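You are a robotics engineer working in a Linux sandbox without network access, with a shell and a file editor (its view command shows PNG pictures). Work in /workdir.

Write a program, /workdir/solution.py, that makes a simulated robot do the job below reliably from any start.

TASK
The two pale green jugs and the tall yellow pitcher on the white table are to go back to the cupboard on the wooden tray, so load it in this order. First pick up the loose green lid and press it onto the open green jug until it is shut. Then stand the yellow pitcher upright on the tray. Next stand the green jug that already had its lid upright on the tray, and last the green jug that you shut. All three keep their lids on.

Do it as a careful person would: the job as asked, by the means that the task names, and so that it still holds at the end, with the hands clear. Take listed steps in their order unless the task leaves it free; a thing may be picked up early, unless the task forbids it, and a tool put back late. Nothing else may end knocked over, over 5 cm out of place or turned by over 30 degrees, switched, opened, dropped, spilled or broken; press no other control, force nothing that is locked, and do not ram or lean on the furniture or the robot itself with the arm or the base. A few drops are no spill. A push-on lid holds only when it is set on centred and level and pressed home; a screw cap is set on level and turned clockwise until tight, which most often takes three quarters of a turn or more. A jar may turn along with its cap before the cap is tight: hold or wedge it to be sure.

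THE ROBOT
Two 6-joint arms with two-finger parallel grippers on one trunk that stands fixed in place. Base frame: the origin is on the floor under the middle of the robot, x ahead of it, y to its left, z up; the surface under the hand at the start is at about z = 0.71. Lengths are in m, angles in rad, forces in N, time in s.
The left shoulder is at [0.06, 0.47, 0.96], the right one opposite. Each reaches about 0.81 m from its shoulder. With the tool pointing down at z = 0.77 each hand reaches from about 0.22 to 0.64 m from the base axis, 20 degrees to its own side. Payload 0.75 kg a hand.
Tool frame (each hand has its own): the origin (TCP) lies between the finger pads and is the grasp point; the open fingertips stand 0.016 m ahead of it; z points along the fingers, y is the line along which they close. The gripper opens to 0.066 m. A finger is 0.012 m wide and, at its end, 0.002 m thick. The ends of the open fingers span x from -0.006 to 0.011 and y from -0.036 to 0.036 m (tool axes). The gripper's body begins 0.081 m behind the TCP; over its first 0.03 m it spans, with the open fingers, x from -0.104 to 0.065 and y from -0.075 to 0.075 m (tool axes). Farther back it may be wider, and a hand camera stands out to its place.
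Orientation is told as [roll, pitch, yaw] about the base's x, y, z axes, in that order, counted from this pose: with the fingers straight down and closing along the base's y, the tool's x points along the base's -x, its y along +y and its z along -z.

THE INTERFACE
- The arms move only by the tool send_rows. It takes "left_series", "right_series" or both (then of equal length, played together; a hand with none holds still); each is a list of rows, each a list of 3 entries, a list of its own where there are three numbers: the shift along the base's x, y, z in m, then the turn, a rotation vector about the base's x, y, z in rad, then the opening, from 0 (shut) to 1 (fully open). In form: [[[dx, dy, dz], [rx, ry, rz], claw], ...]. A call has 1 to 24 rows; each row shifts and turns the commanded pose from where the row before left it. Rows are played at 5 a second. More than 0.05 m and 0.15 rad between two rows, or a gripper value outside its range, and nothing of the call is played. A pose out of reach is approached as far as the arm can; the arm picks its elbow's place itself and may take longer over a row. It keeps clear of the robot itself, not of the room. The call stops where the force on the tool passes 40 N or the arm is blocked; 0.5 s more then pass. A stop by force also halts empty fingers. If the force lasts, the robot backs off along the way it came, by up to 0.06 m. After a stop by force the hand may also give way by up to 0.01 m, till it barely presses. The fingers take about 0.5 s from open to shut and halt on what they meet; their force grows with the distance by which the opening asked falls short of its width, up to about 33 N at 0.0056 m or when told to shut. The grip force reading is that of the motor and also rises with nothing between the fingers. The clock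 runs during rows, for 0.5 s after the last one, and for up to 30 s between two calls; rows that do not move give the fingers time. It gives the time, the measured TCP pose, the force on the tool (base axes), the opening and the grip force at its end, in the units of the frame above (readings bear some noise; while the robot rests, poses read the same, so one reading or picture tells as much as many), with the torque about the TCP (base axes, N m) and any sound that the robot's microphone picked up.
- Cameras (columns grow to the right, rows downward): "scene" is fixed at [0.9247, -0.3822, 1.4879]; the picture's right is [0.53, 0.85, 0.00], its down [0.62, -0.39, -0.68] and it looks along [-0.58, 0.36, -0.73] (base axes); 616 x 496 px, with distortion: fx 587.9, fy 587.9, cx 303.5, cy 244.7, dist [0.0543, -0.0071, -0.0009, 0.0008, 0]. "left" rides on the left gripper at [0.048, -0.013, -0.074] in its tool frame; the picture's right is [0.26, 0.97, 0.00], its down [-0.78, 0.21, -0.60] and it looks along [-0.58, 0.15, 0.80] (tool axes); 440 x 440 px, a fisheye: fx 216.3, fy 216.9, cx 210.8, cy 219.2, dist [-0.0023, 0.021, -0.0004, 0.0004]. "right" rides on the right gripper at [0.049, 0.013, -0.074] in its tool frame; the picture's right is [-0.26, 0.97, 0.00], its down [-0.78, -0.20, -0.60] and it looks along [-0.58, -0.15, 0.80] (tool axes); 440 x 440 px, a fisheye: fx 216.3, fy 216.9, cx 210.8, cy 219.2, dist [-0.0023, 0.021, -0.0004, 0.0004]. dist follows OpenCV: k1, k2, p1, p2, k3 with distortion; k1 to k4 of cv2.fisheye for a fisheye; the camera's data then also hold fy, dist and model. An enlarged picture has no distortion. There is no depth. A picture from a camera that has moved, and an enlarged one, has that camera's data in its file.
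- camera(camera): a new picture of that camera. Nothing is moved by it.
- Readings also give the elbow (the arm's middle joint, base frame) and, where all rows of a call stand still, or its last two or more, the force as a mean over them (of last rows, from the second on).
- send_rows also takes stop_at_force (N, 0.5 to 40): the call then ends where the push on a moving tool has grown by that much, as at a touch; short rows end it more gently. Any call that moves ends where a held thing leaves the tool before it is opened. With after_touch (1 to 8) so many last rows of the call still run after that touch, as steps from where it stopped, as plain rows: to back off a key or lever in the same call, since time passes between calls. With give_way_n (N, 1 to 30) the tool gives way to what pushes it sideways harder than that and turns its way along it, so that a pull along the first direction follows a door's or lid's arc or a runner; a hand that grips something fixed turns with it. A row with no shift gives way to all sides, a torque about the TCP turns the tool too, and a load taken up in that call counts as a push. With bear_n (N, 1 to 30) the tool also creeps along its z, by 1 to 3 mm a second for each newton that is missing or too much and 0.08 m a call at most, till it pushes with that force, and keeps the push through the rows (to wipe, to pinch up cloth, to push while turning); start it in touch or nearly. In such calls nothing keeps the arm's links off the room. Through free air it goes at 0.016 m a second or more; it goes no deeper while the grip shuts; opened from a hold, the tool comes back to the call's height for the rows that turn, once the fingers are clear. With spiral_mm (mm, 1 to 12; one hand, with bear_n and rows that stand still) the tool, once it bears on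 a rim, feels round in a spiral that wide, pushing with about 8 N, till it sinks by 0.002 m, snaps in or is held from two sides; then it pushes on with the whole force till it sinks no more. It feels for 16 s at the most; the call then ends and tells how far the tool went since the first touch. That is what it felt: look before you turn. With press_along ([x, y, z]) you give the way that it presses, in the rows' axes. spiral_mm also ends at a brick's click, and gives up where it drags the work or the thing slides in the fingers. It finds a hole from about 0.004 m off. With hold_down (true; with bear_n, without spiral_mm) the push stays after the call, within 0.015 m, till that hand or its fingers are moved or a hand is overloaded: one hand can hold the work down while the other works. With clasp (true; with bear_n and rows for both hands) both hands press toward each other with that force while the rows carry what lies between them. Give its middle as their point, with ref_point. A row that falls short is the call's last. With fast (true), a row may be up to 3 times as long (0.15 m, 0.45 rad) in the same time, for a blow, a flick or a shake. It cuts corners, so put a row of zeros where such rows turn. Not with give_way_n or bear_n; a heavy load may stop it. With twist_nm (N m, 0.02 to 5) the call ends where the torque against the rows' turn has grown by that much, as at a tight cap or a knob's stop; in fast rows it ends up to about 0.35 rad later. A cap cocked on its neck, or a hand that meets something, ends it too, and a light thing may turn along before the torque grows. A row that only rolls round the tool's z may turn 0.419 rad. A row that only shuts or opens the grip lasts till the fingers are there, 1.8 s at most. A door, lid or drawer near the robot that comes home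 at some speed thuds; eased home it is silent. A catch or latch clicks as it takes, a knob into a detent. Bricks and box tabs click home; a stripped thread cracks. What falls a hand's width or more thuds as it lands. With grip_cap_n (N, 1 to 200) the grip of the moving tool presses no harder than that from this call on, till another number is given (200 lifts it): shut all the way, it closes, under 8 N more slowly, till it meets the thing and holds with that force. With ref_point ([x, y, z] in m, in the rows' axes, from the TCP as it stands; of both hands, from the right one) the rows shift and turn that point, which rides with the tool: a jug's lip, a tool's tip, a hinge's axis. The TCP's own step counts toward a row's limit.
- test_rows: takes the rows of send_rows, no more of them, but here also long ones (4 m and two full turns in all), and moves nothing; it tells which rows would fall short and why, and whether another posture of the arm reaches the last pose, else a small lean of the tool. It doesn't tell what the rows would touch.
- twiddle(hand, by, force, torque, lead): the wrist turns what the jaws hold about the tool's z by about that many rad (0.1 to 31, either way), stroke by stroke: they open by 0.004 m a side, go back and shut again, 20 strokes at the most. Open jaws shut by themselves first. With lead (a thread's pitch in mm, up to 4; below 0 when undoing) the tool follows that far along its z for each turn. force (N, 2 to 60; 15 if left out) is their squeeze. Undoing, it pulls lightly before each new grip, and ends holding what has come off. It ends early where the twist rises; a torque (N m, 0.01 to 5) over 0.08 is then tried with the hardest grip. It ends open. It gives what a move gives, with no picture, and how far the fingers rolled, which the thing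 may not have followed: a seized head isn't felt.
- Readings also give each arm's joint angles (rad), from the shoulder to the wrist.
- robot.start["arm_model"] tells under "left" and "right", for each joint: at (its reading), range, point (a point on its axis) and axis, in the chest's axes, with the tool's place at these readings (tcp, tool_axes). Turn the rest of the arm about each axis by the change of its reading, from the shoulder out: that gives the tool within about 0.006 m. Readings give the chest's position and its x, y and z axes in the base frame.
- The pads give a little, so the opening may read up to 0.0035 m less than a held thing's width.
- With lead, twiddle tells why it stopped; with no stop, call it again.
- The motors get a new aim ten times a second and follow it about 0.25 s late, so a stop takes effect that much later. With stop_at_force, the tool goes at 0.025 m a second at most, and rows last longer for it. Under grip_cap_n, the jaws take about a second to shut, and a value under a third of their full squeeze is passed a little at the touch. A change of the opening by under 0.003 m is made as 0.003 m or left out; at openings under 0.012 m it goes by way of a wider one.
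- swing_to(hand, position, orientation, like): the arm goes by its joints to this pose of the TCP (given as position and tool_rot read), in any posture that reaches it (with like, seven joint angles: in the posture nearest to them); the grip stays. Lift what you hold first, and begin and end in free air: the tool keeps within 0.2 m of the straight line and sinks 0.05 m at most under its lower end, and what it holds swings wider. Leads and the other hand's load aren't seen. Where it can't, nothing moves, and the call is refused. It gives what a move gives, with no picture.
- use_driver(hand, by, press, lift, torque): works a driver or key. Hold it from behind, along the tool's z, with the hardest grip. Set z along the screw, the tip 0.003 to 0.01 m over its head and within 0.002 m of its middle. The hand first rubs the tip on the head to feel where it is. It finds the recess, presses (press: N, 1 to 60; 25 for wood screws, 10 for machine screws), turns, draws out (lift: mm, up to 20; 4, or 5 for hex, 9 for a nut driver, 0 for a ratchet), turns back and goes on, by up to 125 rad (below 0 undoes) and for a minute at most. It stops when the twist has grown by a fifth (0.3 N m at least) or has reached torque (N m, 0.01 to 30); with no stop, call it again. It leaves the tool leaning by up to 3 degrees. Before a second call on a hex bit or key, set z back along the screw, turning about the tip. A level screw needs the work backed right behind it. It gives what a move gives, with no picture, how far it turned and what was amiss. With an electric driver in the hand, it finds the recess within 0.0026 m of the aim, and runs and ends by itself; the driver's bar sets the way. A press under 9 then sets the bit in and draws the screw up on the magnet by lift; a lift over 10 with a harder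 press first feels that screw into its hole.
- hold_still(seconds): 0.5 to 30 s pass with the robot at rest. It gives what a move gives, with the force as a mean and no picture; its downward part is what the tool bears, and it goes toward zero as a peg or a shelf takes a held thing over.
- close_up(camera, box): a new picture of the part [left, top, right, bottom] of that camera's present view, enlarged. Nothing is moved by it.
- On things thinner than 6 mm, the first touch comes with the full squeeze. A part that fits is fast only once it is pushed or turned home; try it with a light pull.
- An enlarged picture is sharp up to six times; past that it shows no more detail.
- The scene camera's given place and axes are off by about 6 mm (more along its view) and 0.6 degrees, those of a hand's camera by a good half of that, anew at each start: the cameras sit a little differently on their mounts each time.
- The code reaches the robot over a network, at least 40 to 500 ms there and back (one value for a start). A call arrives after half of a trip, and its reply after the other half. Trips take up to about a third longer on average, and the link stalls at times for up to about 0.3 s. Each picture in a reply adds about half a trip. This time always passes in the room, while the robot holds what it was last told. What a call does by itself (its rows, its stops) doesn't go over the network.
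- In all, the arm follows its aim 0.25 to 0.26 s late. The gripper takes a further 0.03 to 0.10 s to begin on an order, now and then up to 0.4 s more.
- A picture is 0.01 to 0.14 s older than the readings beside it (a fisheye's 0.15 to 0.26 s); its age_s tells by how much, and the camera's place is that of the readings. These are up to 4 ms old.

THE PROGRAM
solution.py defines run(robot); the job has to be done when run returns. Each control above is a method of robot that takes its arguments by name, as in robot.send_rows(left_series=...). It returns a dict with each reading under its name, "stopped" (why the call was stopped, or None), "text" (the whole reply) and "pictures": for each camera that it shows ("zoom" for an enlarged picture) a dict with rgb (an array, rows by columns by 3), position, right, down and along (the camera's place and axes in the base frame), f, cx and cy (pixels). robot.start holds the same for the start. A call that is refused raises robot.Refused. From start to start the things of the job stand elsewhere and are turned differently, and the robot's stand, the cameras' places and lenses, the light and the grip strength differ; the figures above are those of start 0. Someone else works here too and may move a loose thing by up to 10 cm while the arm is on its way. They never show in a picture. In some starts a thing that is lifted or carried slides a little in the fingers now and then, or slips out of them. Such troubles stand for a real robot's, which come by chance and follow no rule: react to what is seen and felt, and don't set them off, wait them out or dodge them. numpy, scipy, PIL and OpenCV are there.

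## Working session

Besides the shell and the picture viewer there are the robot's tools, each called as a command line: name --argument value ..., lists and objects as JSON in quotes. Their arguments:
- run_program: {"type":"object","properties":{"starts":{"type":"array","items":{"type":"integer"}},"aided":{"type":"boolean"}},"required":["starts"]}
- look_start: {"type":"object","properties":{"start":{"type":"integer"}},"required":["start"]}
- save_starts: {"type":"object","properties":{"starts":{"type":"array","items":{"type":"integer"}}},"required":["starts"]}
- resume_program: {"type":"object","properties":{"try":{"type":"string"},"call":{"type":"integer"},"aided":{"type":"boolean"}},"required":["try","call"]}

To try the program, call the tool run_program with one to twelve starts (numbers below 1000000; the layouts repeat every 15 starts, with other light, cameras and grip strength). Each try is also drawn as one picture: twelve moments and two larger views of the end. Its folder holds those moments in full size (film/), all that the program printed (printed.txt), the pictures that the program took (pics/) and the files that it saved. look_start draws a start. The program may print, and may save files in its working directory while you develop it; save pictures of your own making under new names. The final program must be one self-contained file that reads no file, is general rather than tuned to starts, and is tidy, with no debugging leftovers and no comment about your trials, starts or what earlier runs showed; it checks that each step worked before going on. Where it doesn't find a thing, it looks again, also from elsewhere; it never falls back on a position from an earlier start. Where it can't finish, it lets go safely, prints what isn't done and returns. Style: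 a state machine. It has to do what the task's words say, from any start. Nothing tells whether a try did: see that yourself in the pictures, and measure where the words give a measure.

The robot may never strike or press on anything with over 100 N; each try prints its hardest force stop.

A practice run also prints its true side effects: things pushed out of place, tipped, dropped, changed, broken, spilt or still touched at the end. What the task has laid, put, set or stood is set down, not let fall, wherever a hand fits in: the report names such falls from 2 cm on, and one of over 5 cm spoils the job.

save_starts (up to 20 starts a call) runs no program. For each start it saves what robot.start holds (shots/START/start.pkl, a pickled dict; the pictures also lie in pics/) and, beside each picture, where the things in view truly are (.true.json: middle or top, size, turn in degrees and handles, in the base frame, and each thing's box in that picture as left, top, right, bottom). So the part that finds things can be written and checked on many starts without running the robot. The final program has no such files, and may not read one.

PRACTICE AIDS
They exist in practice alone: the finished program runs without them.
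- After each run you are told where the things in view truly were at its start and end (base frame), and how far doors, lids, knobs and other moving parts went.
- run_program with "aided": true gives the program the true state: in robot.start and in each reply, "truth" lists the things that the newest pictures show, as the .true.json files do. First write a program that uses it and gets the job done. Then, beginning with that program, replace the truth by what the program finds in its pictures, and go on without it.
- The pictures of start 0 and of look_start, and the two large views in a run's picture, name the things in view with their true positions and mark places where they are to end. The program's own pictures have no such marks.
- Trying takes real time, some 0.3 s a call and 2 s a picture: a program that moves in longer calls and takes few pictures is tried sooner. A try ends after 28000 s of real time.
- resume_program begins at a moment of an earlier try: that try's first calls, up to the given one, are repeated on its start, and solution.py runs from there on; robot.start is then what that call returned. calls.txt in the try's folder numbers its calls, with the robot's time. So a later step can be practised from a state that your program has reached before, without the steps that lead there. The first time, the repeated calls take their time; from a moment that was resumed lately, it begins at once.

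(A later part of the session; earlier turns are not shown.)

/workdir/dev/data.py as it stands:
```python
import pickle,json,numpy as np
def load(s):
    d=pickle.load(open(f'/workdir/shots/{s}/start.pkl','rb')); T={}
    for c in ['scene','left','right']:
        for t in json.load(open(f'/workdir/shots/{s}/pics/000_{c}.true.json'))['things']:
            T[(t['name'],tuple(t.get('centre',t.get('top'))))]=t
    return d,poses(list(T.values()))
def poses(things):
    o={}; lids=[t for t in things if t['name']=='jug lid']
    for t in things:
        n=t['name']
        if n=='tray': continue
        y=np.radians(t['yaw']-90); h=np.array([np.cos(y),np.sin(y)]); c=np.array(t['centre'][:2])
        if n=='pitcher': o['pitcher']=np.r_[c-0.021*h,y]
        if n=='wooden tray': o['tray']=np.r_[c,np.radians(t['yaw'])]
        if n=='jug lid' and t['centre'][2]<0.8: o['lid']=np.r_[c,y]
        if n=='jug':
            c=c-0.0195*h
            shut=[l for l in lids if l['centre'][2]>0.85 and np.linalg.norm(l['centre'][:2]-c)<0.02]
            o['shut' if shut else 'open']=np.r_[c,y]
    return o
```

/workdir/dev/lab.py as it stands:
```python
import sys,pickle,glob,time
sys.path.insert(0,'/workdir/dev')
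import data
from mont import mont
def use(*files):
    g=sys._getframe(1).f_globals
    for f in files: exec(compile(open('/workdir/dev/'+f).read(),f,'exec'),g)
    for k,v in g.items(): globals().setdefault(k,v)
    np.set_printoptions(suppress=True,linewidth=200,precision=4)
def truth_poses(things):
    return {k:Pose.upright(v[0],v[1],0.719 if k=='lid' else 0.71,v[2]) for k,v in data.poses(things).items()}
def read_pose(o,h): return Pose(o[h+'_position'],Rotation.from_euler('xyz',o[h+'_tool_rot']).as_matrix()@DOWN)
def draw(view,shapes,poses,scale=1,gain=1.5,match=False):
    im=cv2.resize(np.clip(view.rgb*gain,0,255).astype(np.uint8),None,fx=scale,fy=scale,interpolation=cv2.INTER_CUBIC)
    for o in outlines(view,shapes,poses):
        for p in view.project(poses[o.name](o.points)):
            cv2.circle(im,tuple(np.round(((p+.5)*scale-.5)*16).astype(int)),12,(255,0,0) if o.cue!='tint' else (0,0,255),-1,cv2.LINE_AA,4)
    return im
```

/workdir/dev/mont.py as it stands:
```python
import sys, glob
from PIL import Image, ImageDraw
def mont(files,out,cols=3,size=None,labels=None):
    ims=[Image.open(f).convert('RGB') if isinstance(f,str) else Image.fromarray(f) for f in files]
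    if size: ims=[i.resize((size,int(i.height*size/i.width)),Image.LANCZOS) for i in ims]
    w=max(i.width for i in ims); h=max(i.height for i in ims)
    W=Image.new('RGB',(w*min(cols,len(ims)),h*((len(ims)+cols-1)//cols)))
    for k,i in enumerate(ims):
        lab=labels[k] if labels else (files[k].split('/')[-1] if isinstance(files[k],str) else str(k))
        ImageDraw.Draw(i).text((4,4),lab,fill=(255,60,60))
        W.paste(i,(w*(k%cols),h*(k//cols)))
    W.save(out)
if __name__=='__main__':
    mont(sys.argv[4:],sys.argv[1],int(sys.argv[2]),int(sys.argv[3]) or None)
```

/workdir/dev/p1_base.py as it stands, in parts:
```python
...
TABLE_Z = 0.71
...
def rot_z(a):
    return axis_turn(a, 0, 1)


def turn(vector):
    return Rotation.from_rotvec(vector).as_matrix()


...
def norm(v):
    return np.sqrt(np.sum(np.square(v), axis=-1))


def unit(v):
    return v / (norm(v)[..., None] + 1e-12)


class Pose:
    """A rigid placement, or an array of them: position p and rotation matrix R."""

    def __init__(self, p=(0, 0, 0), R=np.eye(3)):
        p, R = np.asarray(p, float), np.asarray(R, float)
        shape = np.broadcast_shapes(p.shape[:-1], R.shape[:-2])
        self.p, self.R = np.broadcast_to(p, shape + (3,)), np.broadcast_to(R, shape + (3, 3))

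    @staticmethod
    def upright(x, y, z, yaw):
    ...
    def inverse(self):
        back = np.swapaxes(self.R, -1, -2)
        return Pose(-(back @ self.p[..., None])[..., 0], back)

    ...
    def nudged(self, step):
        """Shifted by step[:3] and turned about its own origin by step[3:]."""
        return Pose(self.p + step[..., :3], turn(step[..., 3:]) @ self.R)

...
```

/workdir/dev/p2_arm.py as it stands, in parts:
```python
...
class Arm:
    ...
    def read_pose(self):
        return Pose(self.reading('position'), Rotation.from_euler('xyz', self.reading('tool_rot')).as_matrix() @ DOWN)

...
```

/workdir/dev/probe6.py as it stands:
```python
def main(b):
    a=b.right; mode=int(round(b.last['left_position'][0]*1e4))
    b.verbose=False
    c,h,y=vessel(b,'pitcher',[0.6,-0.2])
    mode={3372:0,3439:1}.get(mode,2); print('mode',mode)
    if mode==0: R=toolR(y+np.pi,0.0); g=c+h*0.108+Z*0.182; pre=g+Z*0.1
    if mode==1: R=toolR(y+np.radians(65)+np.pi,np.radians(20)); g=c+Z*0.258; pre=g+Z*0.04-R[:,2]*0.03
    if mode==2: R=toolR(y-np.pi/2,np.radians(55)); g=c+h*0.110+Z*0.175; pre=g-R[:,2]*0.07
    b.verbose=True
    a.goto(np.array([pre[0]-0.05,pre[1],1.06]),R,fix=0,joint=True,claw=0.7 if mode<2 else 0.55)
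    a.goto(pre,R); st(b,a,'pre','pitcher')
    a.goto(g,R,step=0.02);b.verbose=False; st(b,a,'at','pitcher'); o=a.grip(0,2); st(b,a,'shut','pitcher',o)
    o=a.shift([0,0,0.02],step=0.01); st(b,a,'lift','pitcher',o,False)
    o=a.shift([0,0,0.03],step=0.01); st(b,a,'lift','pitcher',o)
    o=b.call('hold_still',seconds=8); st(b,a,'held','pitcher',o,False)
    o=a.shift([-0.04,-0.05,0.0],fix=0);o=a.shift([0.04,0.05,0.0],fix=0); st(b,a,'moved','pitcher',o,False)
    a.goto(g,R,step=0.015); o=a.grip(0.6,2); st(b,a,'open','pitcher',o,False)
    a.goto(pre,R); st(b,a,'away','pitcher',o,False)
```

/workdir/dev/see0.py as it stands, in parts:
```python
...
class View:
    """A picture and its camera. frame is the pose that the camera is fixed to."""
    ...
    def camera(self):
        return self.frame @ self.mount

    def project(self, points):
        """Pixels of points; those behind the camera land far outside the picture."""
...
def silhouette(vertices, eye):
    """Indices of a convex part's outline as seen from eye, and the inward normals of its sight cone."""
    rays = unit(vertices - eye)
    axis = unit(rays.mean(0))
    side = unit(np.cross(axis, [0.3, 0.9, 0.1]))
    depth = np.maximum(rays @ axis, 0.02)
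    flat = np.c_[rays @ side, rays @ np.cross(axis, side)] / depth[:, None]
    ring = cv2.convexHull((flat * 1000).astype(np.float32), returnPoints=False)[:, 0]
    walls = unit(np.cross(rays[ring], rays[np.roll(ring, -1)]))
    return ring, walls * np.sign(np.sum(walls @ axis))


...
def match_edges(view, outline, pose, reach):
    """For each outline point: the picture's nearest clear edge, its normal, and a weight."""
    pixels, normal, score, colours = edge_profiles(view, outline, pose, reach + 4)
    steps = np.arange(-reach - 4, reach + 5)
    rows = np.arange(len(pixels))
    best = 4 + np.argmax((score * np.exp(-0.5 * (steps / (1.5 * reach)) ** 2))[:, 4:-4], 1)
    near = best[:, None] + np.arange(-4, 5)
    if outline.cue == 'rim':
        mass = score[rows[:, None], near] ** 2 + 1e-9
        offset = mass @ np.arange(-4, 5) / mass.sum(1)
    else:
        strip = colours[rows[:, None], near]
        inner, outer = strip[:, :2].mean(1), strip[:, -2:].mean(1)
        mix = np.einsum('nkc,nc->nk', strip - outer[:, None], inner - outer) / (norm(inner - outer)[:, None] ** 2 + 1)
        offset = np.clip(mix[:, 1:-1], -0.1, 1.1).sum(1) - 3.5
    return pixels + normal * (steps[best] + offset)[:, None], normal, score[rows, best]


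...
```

View /workdir/tmp/a.png

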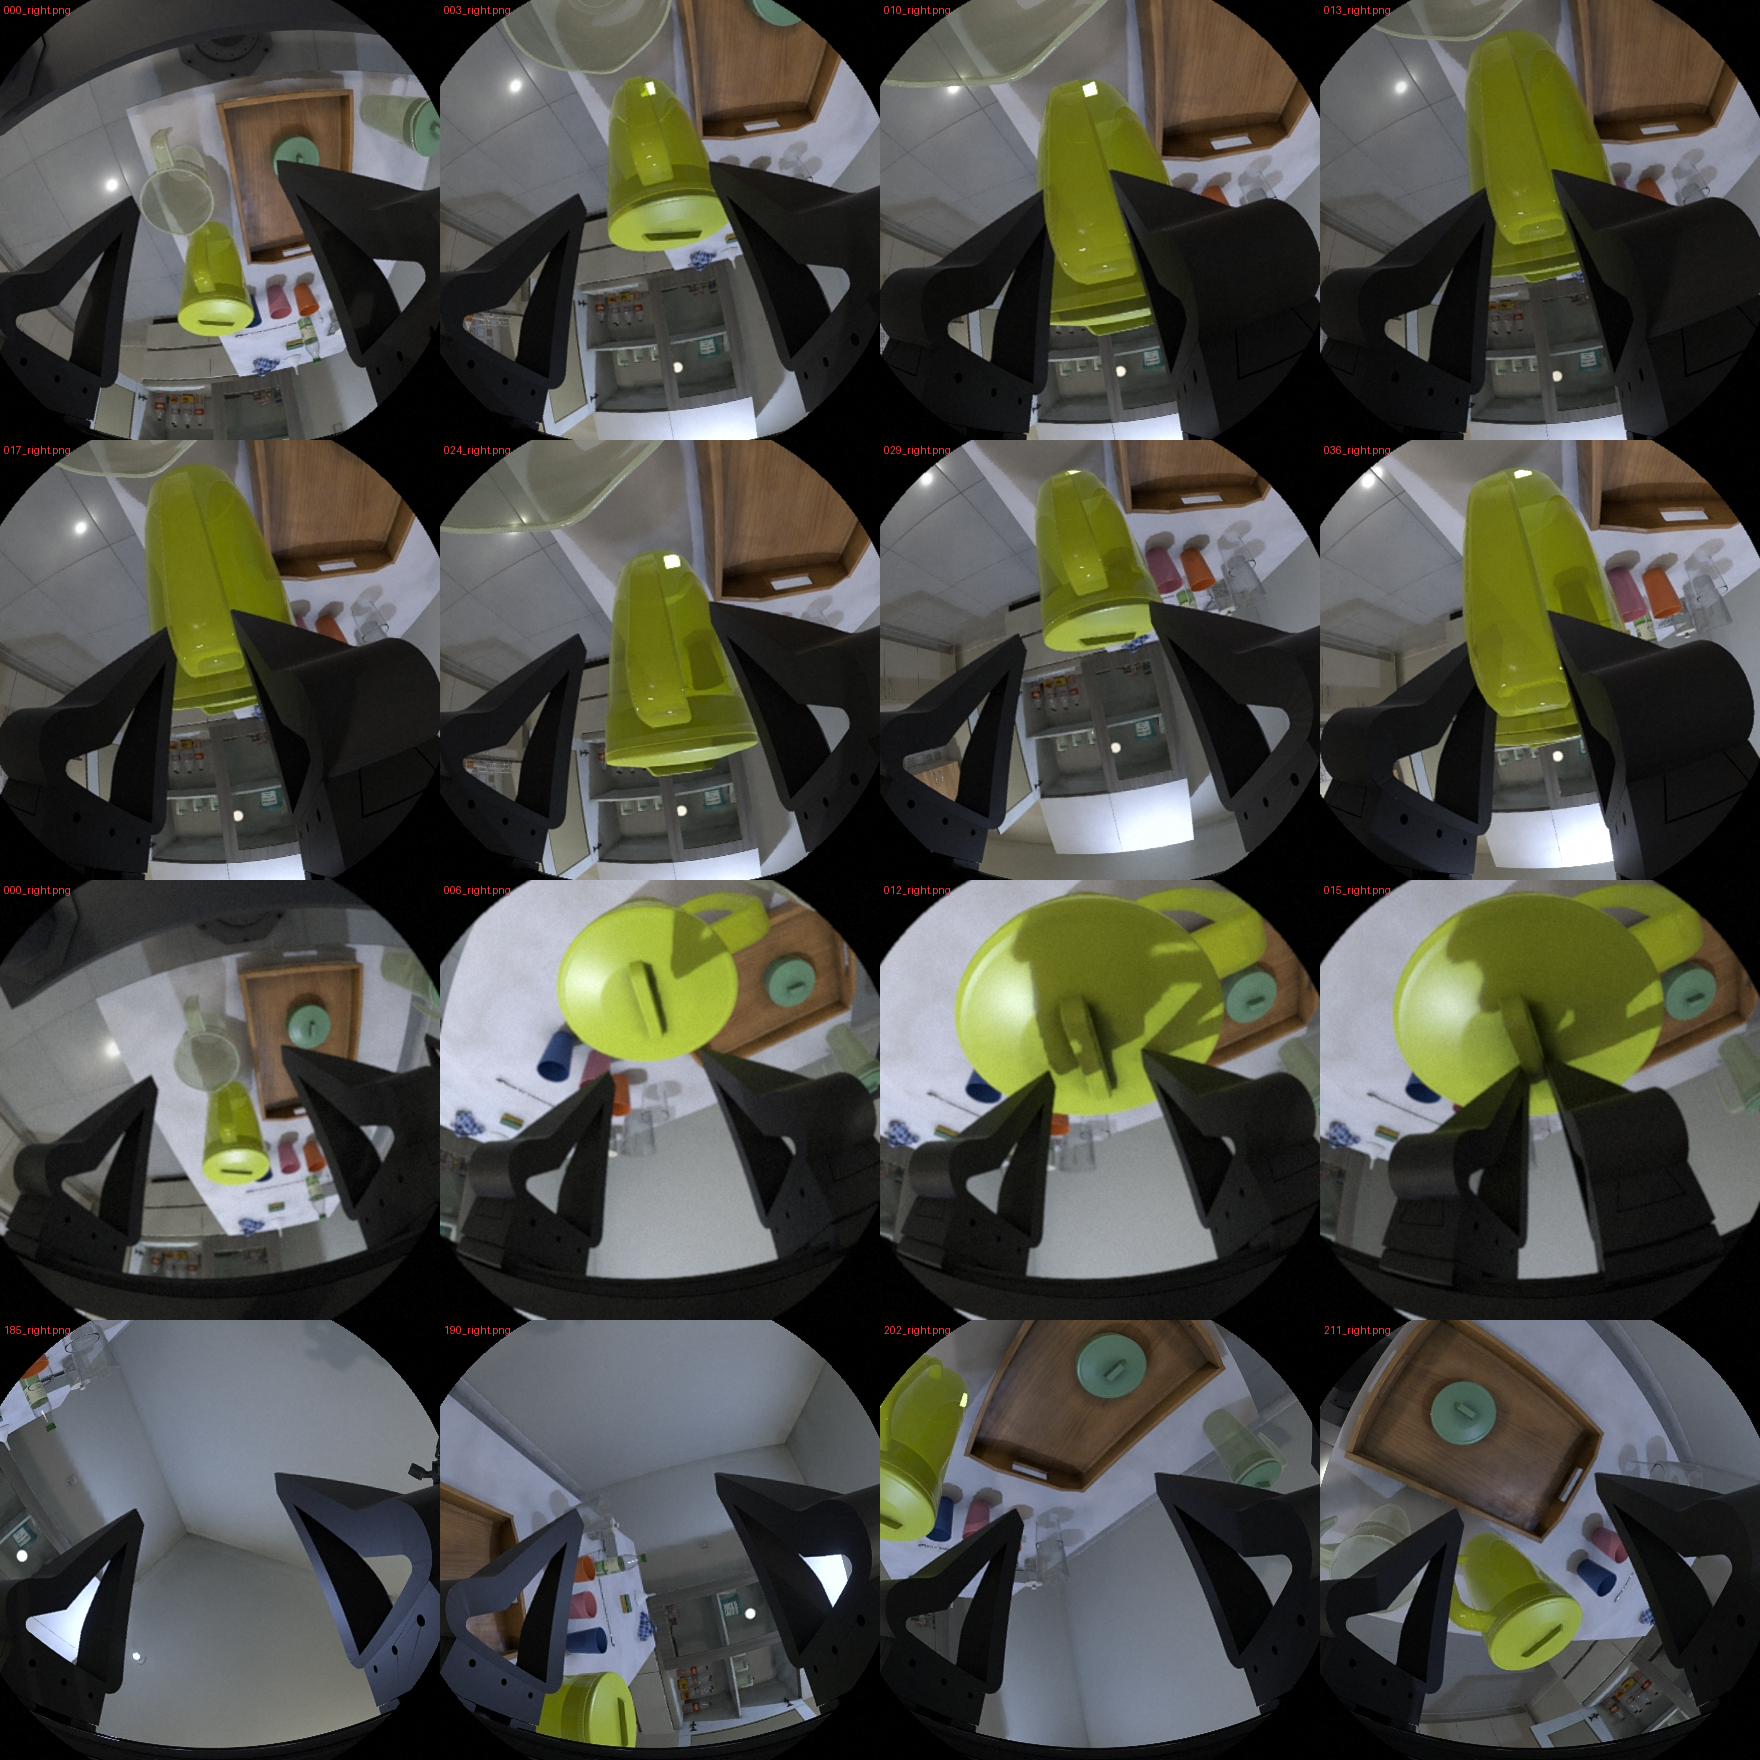

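```bash
cd /workdir; cat > dev/p3_shapes.py <<'E'

# ---------------------------------------------------------------- what the things look like
# A vessel's frame stands under its axis with x toward the handle; the lid's x runs along its rib.

class Part:
    """A convex piece of a thing, the colour cue that marks its outline, and whether it shows the thing's turn."""

    def __init__(self, vertices, cue, pointer=False):
        self.vertices = np.asarray(vertices, float)
        self.cue, self.pointer = cue, pointer


def lathe(*profile, count=60):
    a = np.linspace(0, 2 * np.pi, count, endpoint=False)
    return np.vstack([np.c_[r * np.cos(a), r * np.sin(a), np.full(count, z)] for r, z in profile])


def slab(half_width, *outline):
    return np.array([(x, y, z) for x, z in outline for y in (-half_width, half_width)])


def handle(cue, *sections):
    """Pieces between cross-sections, each given as half width, outer corner and inner corner."""
    return [Part(np.vstack([slab(*a), slab(*b)]), cue, True) for a, b in zip(sections, sections[1:])]


def green_lid(z):
    return Part(lathe((0.0517, z + 0.028), (0.0517, z + 0.034)), 'green')


TRAY_FLOOR = 0.009
LID_SEAT = 0.147
JUG_RIM = 0.1726
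JUG = [Part(lathe((0.0388, 0), (0.0401, 0.008), (0.050, 0.165)), 'tint')] + handle(
    'tint', (0.0104, (0.05, 0.169), (0.05, 0.154)), (0.0104, (0.0804, 0.169), (0.075, 0.154)),
    (0.0104, (0.097, 0.1535), (0.0872, 0.150)), (0.0104, (0.0972, 0.105), (0.0914, 0.105)),
    (0.0053, (0.091, 0.0587), (0.0841, 0.0587)))
SHAPES = {
    'tray': [Part(np.vstack([slab(0.138, (-0.199, 0), (0.199, 0)), slab(0.14, (-0.2, 0.0434), (0.2, 0.0434))]), 'wood')]
    + [Part(np.vstack([slab(0.14, (0.2 * s, 0.0434), (0.189 * s, 0.0434)),
                       slab(0.065, (0.2 * s, 0.062), (0.189 * s, 0.062))]), 'wood') for s in (-1, 1)],
    'lid': [green_lid(0), Part(lathe((0.0488, 0), (0.0495, 0.028)), 'green'),
            Part(slab(0.005, (-0.017, 0.038), (-0.017, 0.052), (0.017, 0.052), (0.017, 0.038)), 'shade', True)],
    'open jug': [Part(lathe((0.0522, JUG_RIM)), 'rim')] + JUG,
    'shut jug': [green_lid(LID_SEAT)] + JUG,
    'pitcher': [Part(lathe((0.0687, 0.232), (0.0687, 0.238), (0.066, 0.2417)), 'yellow'),
                Part(lathe((0.048, 0), (0.0548, 0.008), (0.0682, 0.228)), 'yellow'),
                Part([(-0.077, 0, 0.231), (-0.062, 0.028, 0.231), (-0.062, -0.028, 0.231), (-0.064, 0, 0.19)], 'yellow')]
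    + handle('yellow', (0.0102, (0.064, 0.2236), (0.064, 0.2105)), (0.0102, (0.1006, 0.2236), (0.095, 0.2105)),
             (0.0102, (0.1188, 0.207), (0.107, 0.203)), (0.0102, (0.113, 0.115), (0.1045, 0.115)),
             (0.0102, (0.0888, 0.0678), (0.0833, 0.0693)), (0.0102, (0.058, 0.0505), (0.058, 0.0541))),
}
DISCS = {'lid': (0.0517, 0.033), 'open jug': (0.0522, JUG_RIM), 'shut jug': (0.0517, LID_SEAT + 0.032),
         'pitcher': (0.0687, 0.236)}  # radius and height of the round top


FG=dict(tz=.016,tx0=-.006,tx1=.006,tt=.002,mz=-.04,mx0=-.010,mx1=.014,mt=.022,my=0.0)
def fingers(opening,g=FG):
    """The two finger blades in the tool frame."""
    blade = np.array([(x, y, z) for z, xs, ys in ((g['tz'], (g['tx0'], g['tx1']), (0, g['tt'])), (g['mz'], (g['mx0'], g['mx1']), (g['my'], g['mt'])))
                      for x in xs for y in ys]) + [0, opening / 2, 0]
    return [Part(blade * [1, s, 1], 'dark') for s in (-1, 1)]
E
cat > dev/fing.py <<'E'
from lab import *
use('p1_base.py','p2_arm.py','shapes0.py','see0.py')
use('p3_shapes.py')
ims=[]
for s in (0,3,6,7,9,13):
    d,P=data.load(s)
    for h in('left','right'):
        f=read_pose(d,h); v=View(d['pictures'][h],f); print(s,h,v.mount.p*1000,v.mount.R[:,2],v.focal,v.centre)
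        im=np.clip(v.rgb*2,0,255).astype(np.uint8)
        for part in fingers(d[h+'_gripper_width']):
            V=f(part.vertices); ring,_=silhouette(V,v.camera.p)
            for a,b in zip(ring,np.roll(ring,-1)):
                cv2.polylines(im,[np.round(v.project(np.linspace(V[a],V[b],10))).astype(np.int32)],False,(255,0,0),1)
        ims.append(im)
mont(ims,'tmp/a.png',4)
E
python3 dev/fing.py
```

```text
0 left [ 48.5876 -12.7149 -73.5196] [-0.5769  0.1525  0.8024] [216.3 216.9] [210.8 219.2]
0 right [ 49.298   13.7788 -74.5017] [-0.5775 -0.154   0.8018] [216.3 216.9] [210.8 219.2]
3 left [ 48.4349 -13.313  -73.6321] [-0.5773  0.1524  0.8022] [216.3 216.9] [210.8 219.2]
3 right [ 48.2318  12.2717 -74.2312] [-0.5763 -0.1547  0.8025] [216.3 216.9] [210.8 219.2]
6 left [ 48.3893 -13.0585 -73.7974] [-0.5783  0.1539  0.8012] [216.3 216.9] [210.8 219.2]
6 right [ 48.0448  12.5766 -74.1506] [-0.5791 -0.153   0.8008] [216.3 216.9] [210.8 219.2]
7 left [ 48.6869 -12.7897 -73.4061] [-0.5786  0.1514  0.8014] [216.3 216.9] [210.8 219.2]
7 right [ 49.5907  12.985  -74.002 ] [-0.5796 -0.1536  0.8003] [216.3 216.9] [210.8 219.2]
9 left [ 48.5279 -13.0176 -73.6996] [-0.5753  0.1523  0.8036] [216.3 216.9] [210.8 219.2]
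9 right [ 48.0473  12.0954 -74.1607] [-0.5749 -0.1528  0.8039] [216.3 216.9] [210.8 219.2]
13 left [ 48.8444 -13.0148 -73.4493] [-0.5766  0.1534  0.8025] [216.3 216.9] [210.8 219.2]
13 right [ 48.0967  11.898  -74.3133] [-0.5773 -0.1525  0.8022] [216.3 216.9] [210.8 219.2]
```

View /workdir/tmp/a.png

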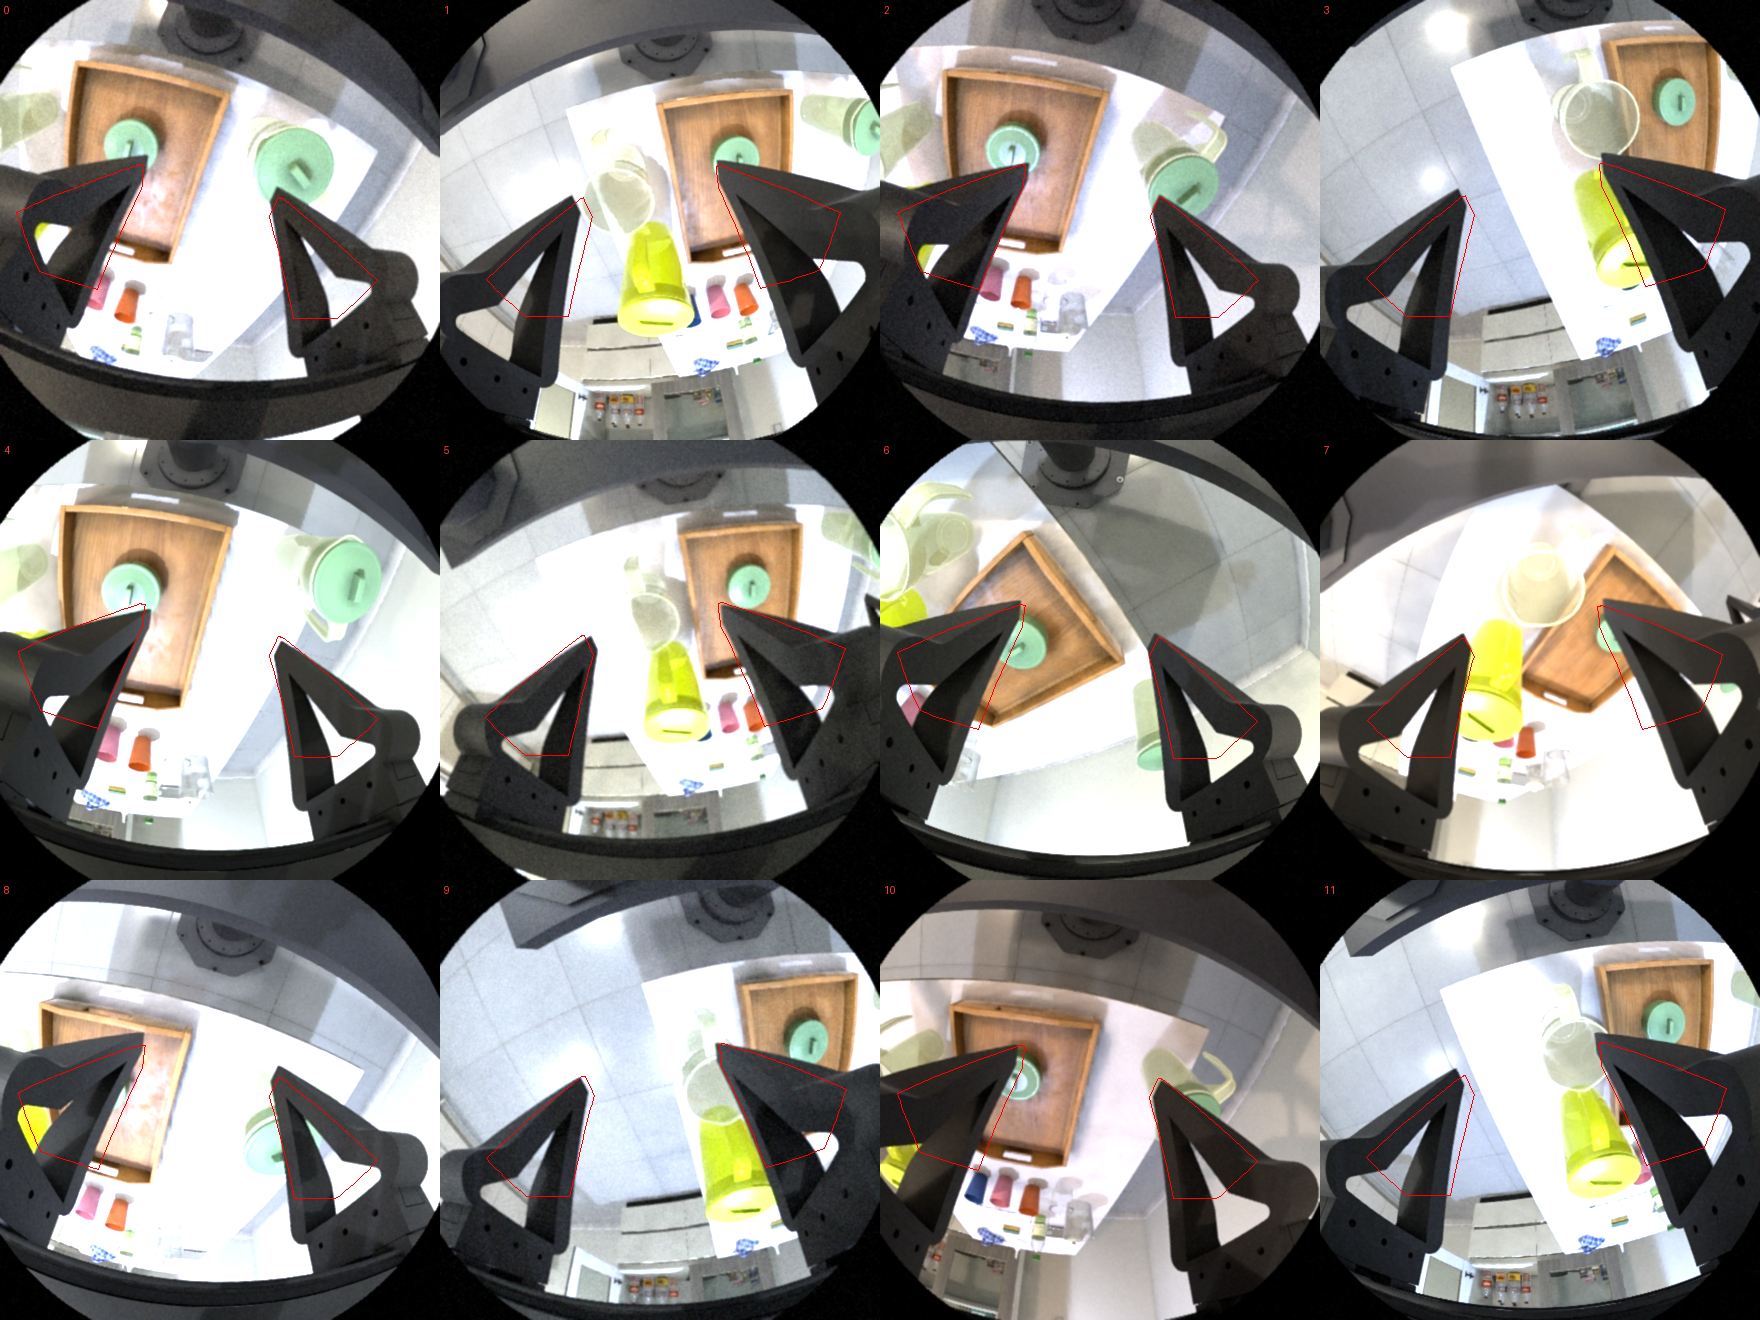

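```bash
cd /workdir; cat > dev/p4_see.py <<'E'

# ---------------------------------------------------------------- reading pictures

CUES = {  # weights on log R, G, B; the step across an outline that counts as clear; how true the shape is (m)
    'wood': ((1.0, -1.0, 0.0), 0.15, 0.0006),
    'green': ((-1.0, 1.0, 0.0), 0.10, 0.0003),
    'yellow': ((-0.1, 1.0, -0.9), 0.25, 0.0010),
    'tint': ((-0.3, 1.0, -0.7), 0.04, 0.0012),
    'rim': ((-0.2, 0.9, -0.2), 0.04, 0.0004),
    'shade': ((0.3, 0.4, 0.3), 0.12, 0.0008),
    'dark': ((-0.3, -0.4, -0.3), 0.35, 0.0006),
}


class View:
    """A picture with its camera; side names the hand that carries the camera, if any."""

    def __init__(self, picture, side=None):
        self.rgb = cv2.GaussianBlur(picture['rgb'].astype(np.float32), (0, 0), 0.6)
        u, _, vt = np.linalg.svd(np.array([picture[k] for k in ('right', 'down', 'along')], float).T)
        self.given = self.camera = Pose(picture['position'], u @ vt)
        self.side = side
        self.focal = np.array([picture['f'], picture.get('fy', picture['f'])])
        self.centre = np.array([picture['cx'], picture['cy']])
        self.fisheye = picture.get('model') == 'fisheye'
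        self.dist = picture.get('dist')
        self.size = np.array(self.rgb.shape[1::-1])
        self.screens = []
        self.balls = np.zeros((0, 3)), np.zeros(0)

    def project(self, points):
        """Pixels of points; those out of sight land far outside the picture."""
        q = self.camera.inverse()(points)
        if self.fisheye:
            radius = norm(q[..., :2]) + 1e-12
            angle = np.arctan2(radius, q[..., 2])
            bent = angle * np.polyval([*self.dist[::-1], 1], angle ** 2)
            xy = q[..., :2] * (np.where(angle < 1.05, bent, 10 * angle) / radius)[..., None]
        else:
            xy = q[..., :2] / np.maximum(q[..., 2:], 1e-4)
            if self.dist is not None:
                k1, k2, p1, p2, k3 = self.dist
                x, y = np.moveaxis(np.clip(xy, -1.5, 1.5), -1, 0)
                r2 = x * x + y * y
                gain = 1 + r2 * (k1 + r2 * (k2 + r2 * k3))
                xy = np.stack([x * gain + 2 * p1 * x * y + p2 * (r2 + 2 * x * x),
                               y * gain + 2 * p2 * x * y + p1 * (r2 + 2 * y * y)], -1)
        return xy * self.focal + self.centre

    def shows(self, pixels, margin=4):
        return np.all((pixels >= margin) & (pixels <= self.size - 1 - margin), axis=-1)

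    def behind_robot(self, points):
        """Which points the robot's own fingers (screens) or links (balls) hide."""
        rays = unit(points - self.camera.p)
        centres, radii = self.balls[0] - self.camera.p, self.balls[1]
        along = rays @ centres.T
        hidden = ((along > 0) & (along < norm(points - self.camera.p)[:, None])
                  & (norm(centres) ** 2 - along ** 2 < radii ** 2)).any(1)
        for vertices in self.screens:
            hidden |= (rays @ silhouette(vertices, self.camera.p)[1].T).min(1) > -0.03
        return hidden

    def colours(self, pixels):
        flat = np.clip(pixels, -5, 2000).astype(np.float32).reshape(len(pixels), -1, 2)
        out = cv2.remap(self.rgb, flat, None, cv2.INTER_LINEAR, borderMode=cv2.BORDER_REPLICATE)
        return out.reshape(pixels.shape[:-1] + (3,))


def cue_value(colours, cue):
    return np.log(colours + 8.0) @ np.array(CUES[cue][0], np.float32) / CUES[cue][1]


def edge_score(cue, inner, middle, outer):
    """How much three cue values across a line look like the outline of that cue (0 to 1)."""
    if cue == 'rim':
        step = middle - 0.7 * np.maximum(inner, outer) - 0.3 * np.minimum(inner, outer)
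    else:
        step = np.abs(inner - outer) if cue == 'shade' else inner - outer
    return 1 - 1 / (1 + np.maximum(step, 0) ** 2)


def silhouette(vertices, eye):
    """Indices of a convex part's outline as seen from eye, and the inward normals of its sight cone."""
    rays = unit(vertices - eye)
    axis = unit(rays.mean(0))
    side = unit(np.cross(axis, [0.3, 0.9, 0.1]))
    flat = np.c_[rays @ side, rays @ np.cross(axis, side)] / np.maximum(rays @ axis, 0.02)[:, None]
    ring = cv2.convexHull((flat * 1000).astype(np.float32), returnPoints=False)[:, 0]
    walls = unit(np.cross(rays[ring], rays[np.roll(ring, -1)]))
    return ring, walls * np.sign(np.sum(walls @ axis))


class Outline:
    """Sample points (in the thing's frame) on the visible outline of one part of a thing."""

    def __init__(self, name, part, points, inward, share):
        self.name, self.part, self.points, self.inward, self.share = name, part, points, inward, share


def outlines(view, scene, wanted):
    """The visible outlines of the wanted things in a scene, which maps names to (parts, pose)."""
    eye = view.camera.p
    cones = []
    for name, (parts, pose) in scene.items():
        for part in parts:
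            vertices = pose(part.vertices)
            cones.append((name, part, vertices, *silhouette(vertices, eye)))
    found = []
    for name, part, vertices, ring, walls in cones:
        if name not in wanted:
            continue
        a, b = vertices[ring], vertices[np.roll(ring, -1)]
        along = np.r_[0, np.cumsum(norm(unit(a - eye) - unit(b - eye)) * view.focal[0])]
        spacing = np.clip(4.0, along[-1] / 160, along[-1] / 12)
        at = np.arange(spacing / 2, along[-1], spacing)
        edge = np.searchsorted(along, at) - 1
        points = a[edge] + (b[edge] - a[edge]) * ((at - along[edge]) / np.diff(along)[edge])[:, None]
        local = scene[name][1].inverse()(points)
        rays = unit(points - eye)
        keep = view.shows(view.project(points))
        keep &= local[:, 2] > -0.032 if part.cue == 'dark' else ~view.behind_robot(points)
        if part.cue == 'rim':
            keep &= local[:, 0] > -0.038  # the spout breaks the circle
        for other_name, other, other_vertices, _, other_walls in cones:
            if other is part and other_name == name or part.cue in ('shade', 'dark') and other.cue != 'yellow':
                continue
            hides = other.cue == part.cue or part.cue == 'tint'
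            if other_name != name and other.cue != 'wood' and part.cue != 'dark':
                hides = hides | (norm(other_vertices.mean(0) - eye) < norm(points - eye))
            keep &= ~(hides & ((rays @ other_walls.T).min(1) > -1.0 / view.focal[0]))
        if keep.any():
            found.append(Outline(name, part, local[keep], walls[edge[keep]], keep.mean()))
    return found


def edge_profiles(view, outline, pose, reach):
    """Edge scores and colours on short lines that cross the outline from inside to outside."""
    cue = outline.part.cue
    points = pose(outline.points)
    pixels = view.project(points)
    tangent = unit(view.project(points + 1e-5 * unit(np.cross(outline.inward, points - view.camera.p))) - pixels)
    normal = tangent[:, ::-1] * [1, -1]
    normal *= -np.sign(np.sum(normal * (view.project(points + 1e-5 * outline.inward) - pixels), 1))[:, None]
    gap = max(2, int(round(0.002 * view.focal[0] / np.median(norm(points - view.camera.p))))) if cue == 'rim' else 2
    steps = np.arange(-reach - gap - 1, reach + gap + 2)
    colours = view.colours(pixels[:, None, None] + steps[:, None, None] * normal[:, None, None]
                           + np.array([-1.6, 0, 1.6])[:, None] * tangent[:, None, None]).mean(2)
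    value = cue_value(colours, cue)
    value = value[:, :-2] / 4 + value[:, 1:-1] / 2 + value[:, 2:] / 4
    score = edge_score(cue, value[:, :-2 * gap], value[:, gap:-gap], value[:, 2 * gap:])
    return pixels, normal, score, colours[:, gap + 1:-gap - 1]


def match_edges(view, outline, pose, reach):
    """For each outline point: the picture's nearest clear edge, its normal, and its score."""
    pixels, normal, score, colours = edge_profiles(view, outline, pose, reach + 4)
    steps = np.arange(-reach - 4, reach + 5)
    rows = np.arange(len(pixels))
    best = 4 + np.argmax((score * np.exp(-0.5 * (steps / (1.5 * reach)) ** 2))[:, 4:-4], 1)
    near = rows[:, None], best[:, None] + np.arange(-4, 5)
    if outline.part.cue in ('rim', 'shade'):
        mass = score[near] ** 2 + 1e-9
        offset = mass @ np.arange(-4, 5) / mass.sum(1)
    else:
        inner, outer = colours[near][:, :2].mean(1), colours[near][:, -2:].mean(1)
        mix = np.einsum('nkc,nc->nk', colours[near] - outer[:, None], inner - outer)
        offset = np.clip(mix[:, 1:-1] / (norm(inner - outer)[:, None] ** 2 + 1), -0.1, 1.1).sum(1) - 3.5
    return pixels + normal * (steps[best] + offset)[:, None], normal, score[rows, best]


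def edge_misses(view, outline, pose, match):
    """The points, their misses in pixels, the misses' slopes by a shift of each point, and the expected miss."""
    target, normal, _ = match
    points = pose(outline.points)
    pixels = view.project(points + 1e-5 * np.eye(4, 3, -1)[:, None])
    slope = np.sum((pixels[1:] - pixels[0]) * normal, 2).T / 1e-5
    return points, np.sum((pixels[0] - target) * normal, 1), slope, np.hypot(0.5, norm(slope) * CUES[outline.part.cue][2])


def overhead(view, z, cell):
    """The picture laid out on the level plane at height z: ground points, colours, and where it is valid."""
    ground = np.stack(np.broadcast_arrays(np.arange(0.1, 1.0, cell)[:, None], np.arange(-0.7, 0.7, cell), z), -1)
    pixels = view.project(ground)
    return ground, view.colours(pixels), view.shows(pixels, 1)


def disc_candidates(view, shape, foot, allowed, count=3):
    """The likeliest places (x, y) of a thing's round top."""
    cell = 0.0025
    (radius, height), cue = DISCS[shape], SHAPES[shape][0].cue
    ground, colours, valid = overhead(view, foot + height, cell)
    value = np.where(valid, cue_value(cv2.GaussianBlur(colours, (0, 0), 0.7), cue), np.nan)
    total = np.zeros(value.shape, np.float32)
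    for a in np.linspace(0, 2 * np.pi, 36, endpoint=False):
        shifts = [np.rint(-r / cell * np.array([np.cos(a), np.sin(a)])).astype(int) for r in radius + np.array([-0.006, 0, 0.006])]
        total += np.nan_to_num(edge_score(cue, *(np.roll(value, s, (0, 1)) for s in shifts)))
    total = cv2.GaussianBlur(total, (0, 0), 0.8) * allowed(ground)
    places = []
    for _ in range(count):
        best = np.unravel_index(np.argmax(total), total.shape)
        if total[best] > 7:
            places.append(ground[best][:2])
        total[norm(ground - ground[best]) < 0.02] = 0
    return places


def tray_candidate(view):
    """The place and turn at which the tray's rectangle covers the most wood."""
    cell = 0.01
    ground, colours, valid = overhead(view, TABLE_Z + 0.03, cell)
    wood = np.where((cue_value(colours, 'wood') > 1.3) & (colours[..., 1] > colours[..., 2]), 1, -0.3) * valid
    offsets = np.stack(np.meshgrid(*[np.arange(-25, 26) * cell] * 2, indexing='ij'), -1)
    options = []
    for yaw in np.radians(np.arange(-90, 90, 4)):
        inside = np.all(np.abs(offsets @ rot_z(yaw)[:2, :2]) < [0.203, 0.143], -1)
        cover = cv2.filter2D(wood.astype(np.float32), -1, inside / inside.sum(), borderType=cv2.BORDER_CONSTANT)
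        options.append((cover.max(), *ground[np.unravel_index(np.argmax(cover), cover.shape)][:2], yaw))
    cover, *place = max(options)
    return place if cover > 0.25 else None


def turn_scores(view, scene, name, yaws):
    """For each yaw, how clearly the picture shows the thing's handle or rib there."""
    parts, pose = scene[name]
    others = {n: entry for n, entry in scene.items() if n != name and norm(entry[1].p - pose.p) < 0.3}
    reach = int(np.clip(0.002 * view.focal[0] / norm(pose.p - view.camera.p), 1, 5))
    scores = []
    for yaw in yaws:
        turned = Pose(pose.p, rot_z(yaw))
        seen = [edge_profiles(view, o, turned, reach)[2].max(1)
                for o in outlines(view, {**others, name: (parts, turned)}, [name]) if o.part.pointer]
        seen = np.concatenate([np.zeros(8)] + seen)
        scores.append(seen.mean())
    return np.array(scores)
E
cat > dev/fing2.py <<'E'
from lab import *
use('p1_base.py','p2_arm.py','p3_shapes.py','p4_see.py')
import json,os
from PIL import Image
from scipy.optimize import least_squares
V=[];seen=set()
for f in glob.glob('shots/*/start.pkl')+glob.glob('runs/*/log.pkl'):
    d=pickle.load(open(f,'rb')); d=d if isinstance(d,dict) else d[0][2]
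    key=tuple(d['left_position'])
    if key in seen or 'pictures' not in d: continue
    seen.add(key)
    for h in('left','right'):
        v=View(d['pictures'][h],h); v.m0=read_pose(d,h).inverse()@v.given; v.x=np.zeros(6); v.w=d[h+'_gripper_width']; V.append(v)
print(len(V))
g=dict(FG); keys=['tx0','tx1','tt','mx0','mx1','mt','my']; sig=np.array([.004]*3+[.006]*3); I=Pose()
def src(v,o,parts):
    # barycentric description of each outline point on an edge of the hull
    ring,_=silhouette(o.part.vertices,v.camera.p); a=o.part.vertices[ring]; b=o.part.vertices[np.roll(ring,-1)]
    t=np.clip(np.einsum('nek,ek->ne',o.points[:,None]-a,b-a)/norm(b-a)**2,0,1); dist=norm(a+(b-a)*t[...,None]-o.points[:,None]); e=dist.argmin(1)
    return parts.index(o.part),ring[e],np.roll(ring,-1)[e],t[np.arange(len(e)),e][:,None]
for reach in (20,14,10,7,5,4,3,3):
    n=len(keys); H=np.zeros((n+6*len(V),)*2); gr=np.zeros(len(H)); allm=[]
    H[:n,:n]+=np.eye(n)/.004**2
    for i,v in enumerate(V):
        v.camera=v.m0.nudged(v.x); parts=fingers(v.w,g); at=np.r_[:n,n+6*i:n+6*i+6]
        H[np.ix_(at[n:],at[n:])]+=np.diag(sig**-2); gr[at[n:]]+=v.x/sig**2
        dV=[[ (p.vertices-q.vertices)/1e-4 for p,q in zip(fingers(v.w,{**g,k:g[k]+1e-4}),parts)] for k in keys]
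        for o in outlines(v,{'f':(parts,I)},['f']):
            m=match_edges(v,o,I,reach); P,miss,sl,s=edge_misses(v,o,I,m); w=m[2]**2/(1+(miss/(reach/2+s))**2)**2/s**2*min(1,25/len(miss))
            k,a,b,t=src(v,o,parts)
            J=np.c_[np.stack([np.sum(sl*(d[k][a]*(1-t)+d[k][b]*t),1) for d in dV],1),-sl,-np.cross(P-v.camera.p,sl)]
            H[np.ix_(at,at)]+=J.T@(J*w[:,None]); gr[at]+=J.T@(w*miss); allm.append(miss)
    st=-np.linalg.solve(H,gr)
    for j,k in enumerate(keys): g[k]+=st[j]
    for i,v in enumerate(V): v.x=v.x+st[n+6*i:n+6*i+6]
    print(reach,np.median(abs(np.concatenate(allm))).round(2),{k:round(g[k]*1000,1) for k in keys})
X=np.array([v.x for v in V]); print(X.mean(0)*1000,X.std(0)*1000,abs(X).max(0)*1000)
ims=[]
for v in V[:12]:
    v.camera=v.m0.nudged(v.x); im=np.clip(v.rgb*2,0,255).astype(np.uint8)
    for o in outlines(v,{'f':(fingers(v.w,g),I)},['f']):
        for p in v.project(o.points): cv2.circle(im,tuple(np.round(p*16).astype(int)),12,(255,0,0),-1,cv2.LINE_AA,4)
    ims.append(im[120:360])
mont(ims,'tmp/a.png',3,640)
E
python3 dev/fing2.py
```

```text
50
20 6.47 {'tx0': np.float64(-1.9), 'tx1': np.float64(7.7), 'tt': np.float64(2.6), 'mx0': np.float64(-20.0), 'mx1': np.float64(21.8), 'mt': np.float64(17.6), 'my': np.float64(5.2)}
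14 0.9 {'tx0': np.float64(-1.3), 'tx1': np.float64(8.1), 'tt': np.float64(1.8), 'mx0': np.float64(-22.2), 'mx1': np.float64(20.9), 'mt': np.float64(21.3), 'my': np.float64(5.9)}
10 0.26 {'tx0': np.float64(-1.5), 'tx1': np.float64(8.2), 'tt': np.float64(1.8), 'mx0': np.float64(-21.7), 'mx1': np.float64(20.2), 'mt': np.float64(23.6), 'my': np.float64(5.6)}
7 0.19 {'tx0': np.float64(-1.6), 'tx1': np.float64(8.1), 'tt': np.float64(2.0), 'mx0': np.float64(-21.5), 'mx1': np.float64(19.8), 'mt': np.float64(24.8), 'my': np.float64(5.4)}
5 0.15 {'tx0': np.float64(-1.6), 'tx1': np.float64(8.1), 'tt': np.float64(2.1), 'mx0': np.float64(-21.4), 'mx1': np.float64(19.7), 'mt': np.float64(25.3), 'my': np.float64(5.3)}
4 0.14 {'tx0': np.float64(-1.6), 'tx1': np.float64(8.2), 'tt': np.float64(2.0), 'mx0': np.float64(-21.3), 'mx1': np.float64(19.7), 'mt': np.float64(25.5), 'my': np.float64(5.3)}
3 0.14 {'tx0': np.float64(-1.5), 'tx1': np.float64(8.2), 'tt': np.float64(2.0), 'mx0': np.float64(-21.2), 'mx1': np.float64(19.7), 'mt': np.float64(25.5), 'my': np.float64(5.3)}
3 0.14 {'tx0': np.float64(-1.5), 'tx1': np.float64(8.2), 'tt': np.float64(2.0), 'mx0': np.float64(-21.2), 'mx1': np.float64(19.7), 'mt': np.float64(25.5), 'my': np.float64(5.3)}
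[-0.0011  0.5124  0.1313 -0.378   0.0196 -0.3575] [3.026  2.0612 3.8474 1.4604 1.0665 2.4251] [6.2869 5.2262 7.2658 3.0539 3.5548 8.8481]
```

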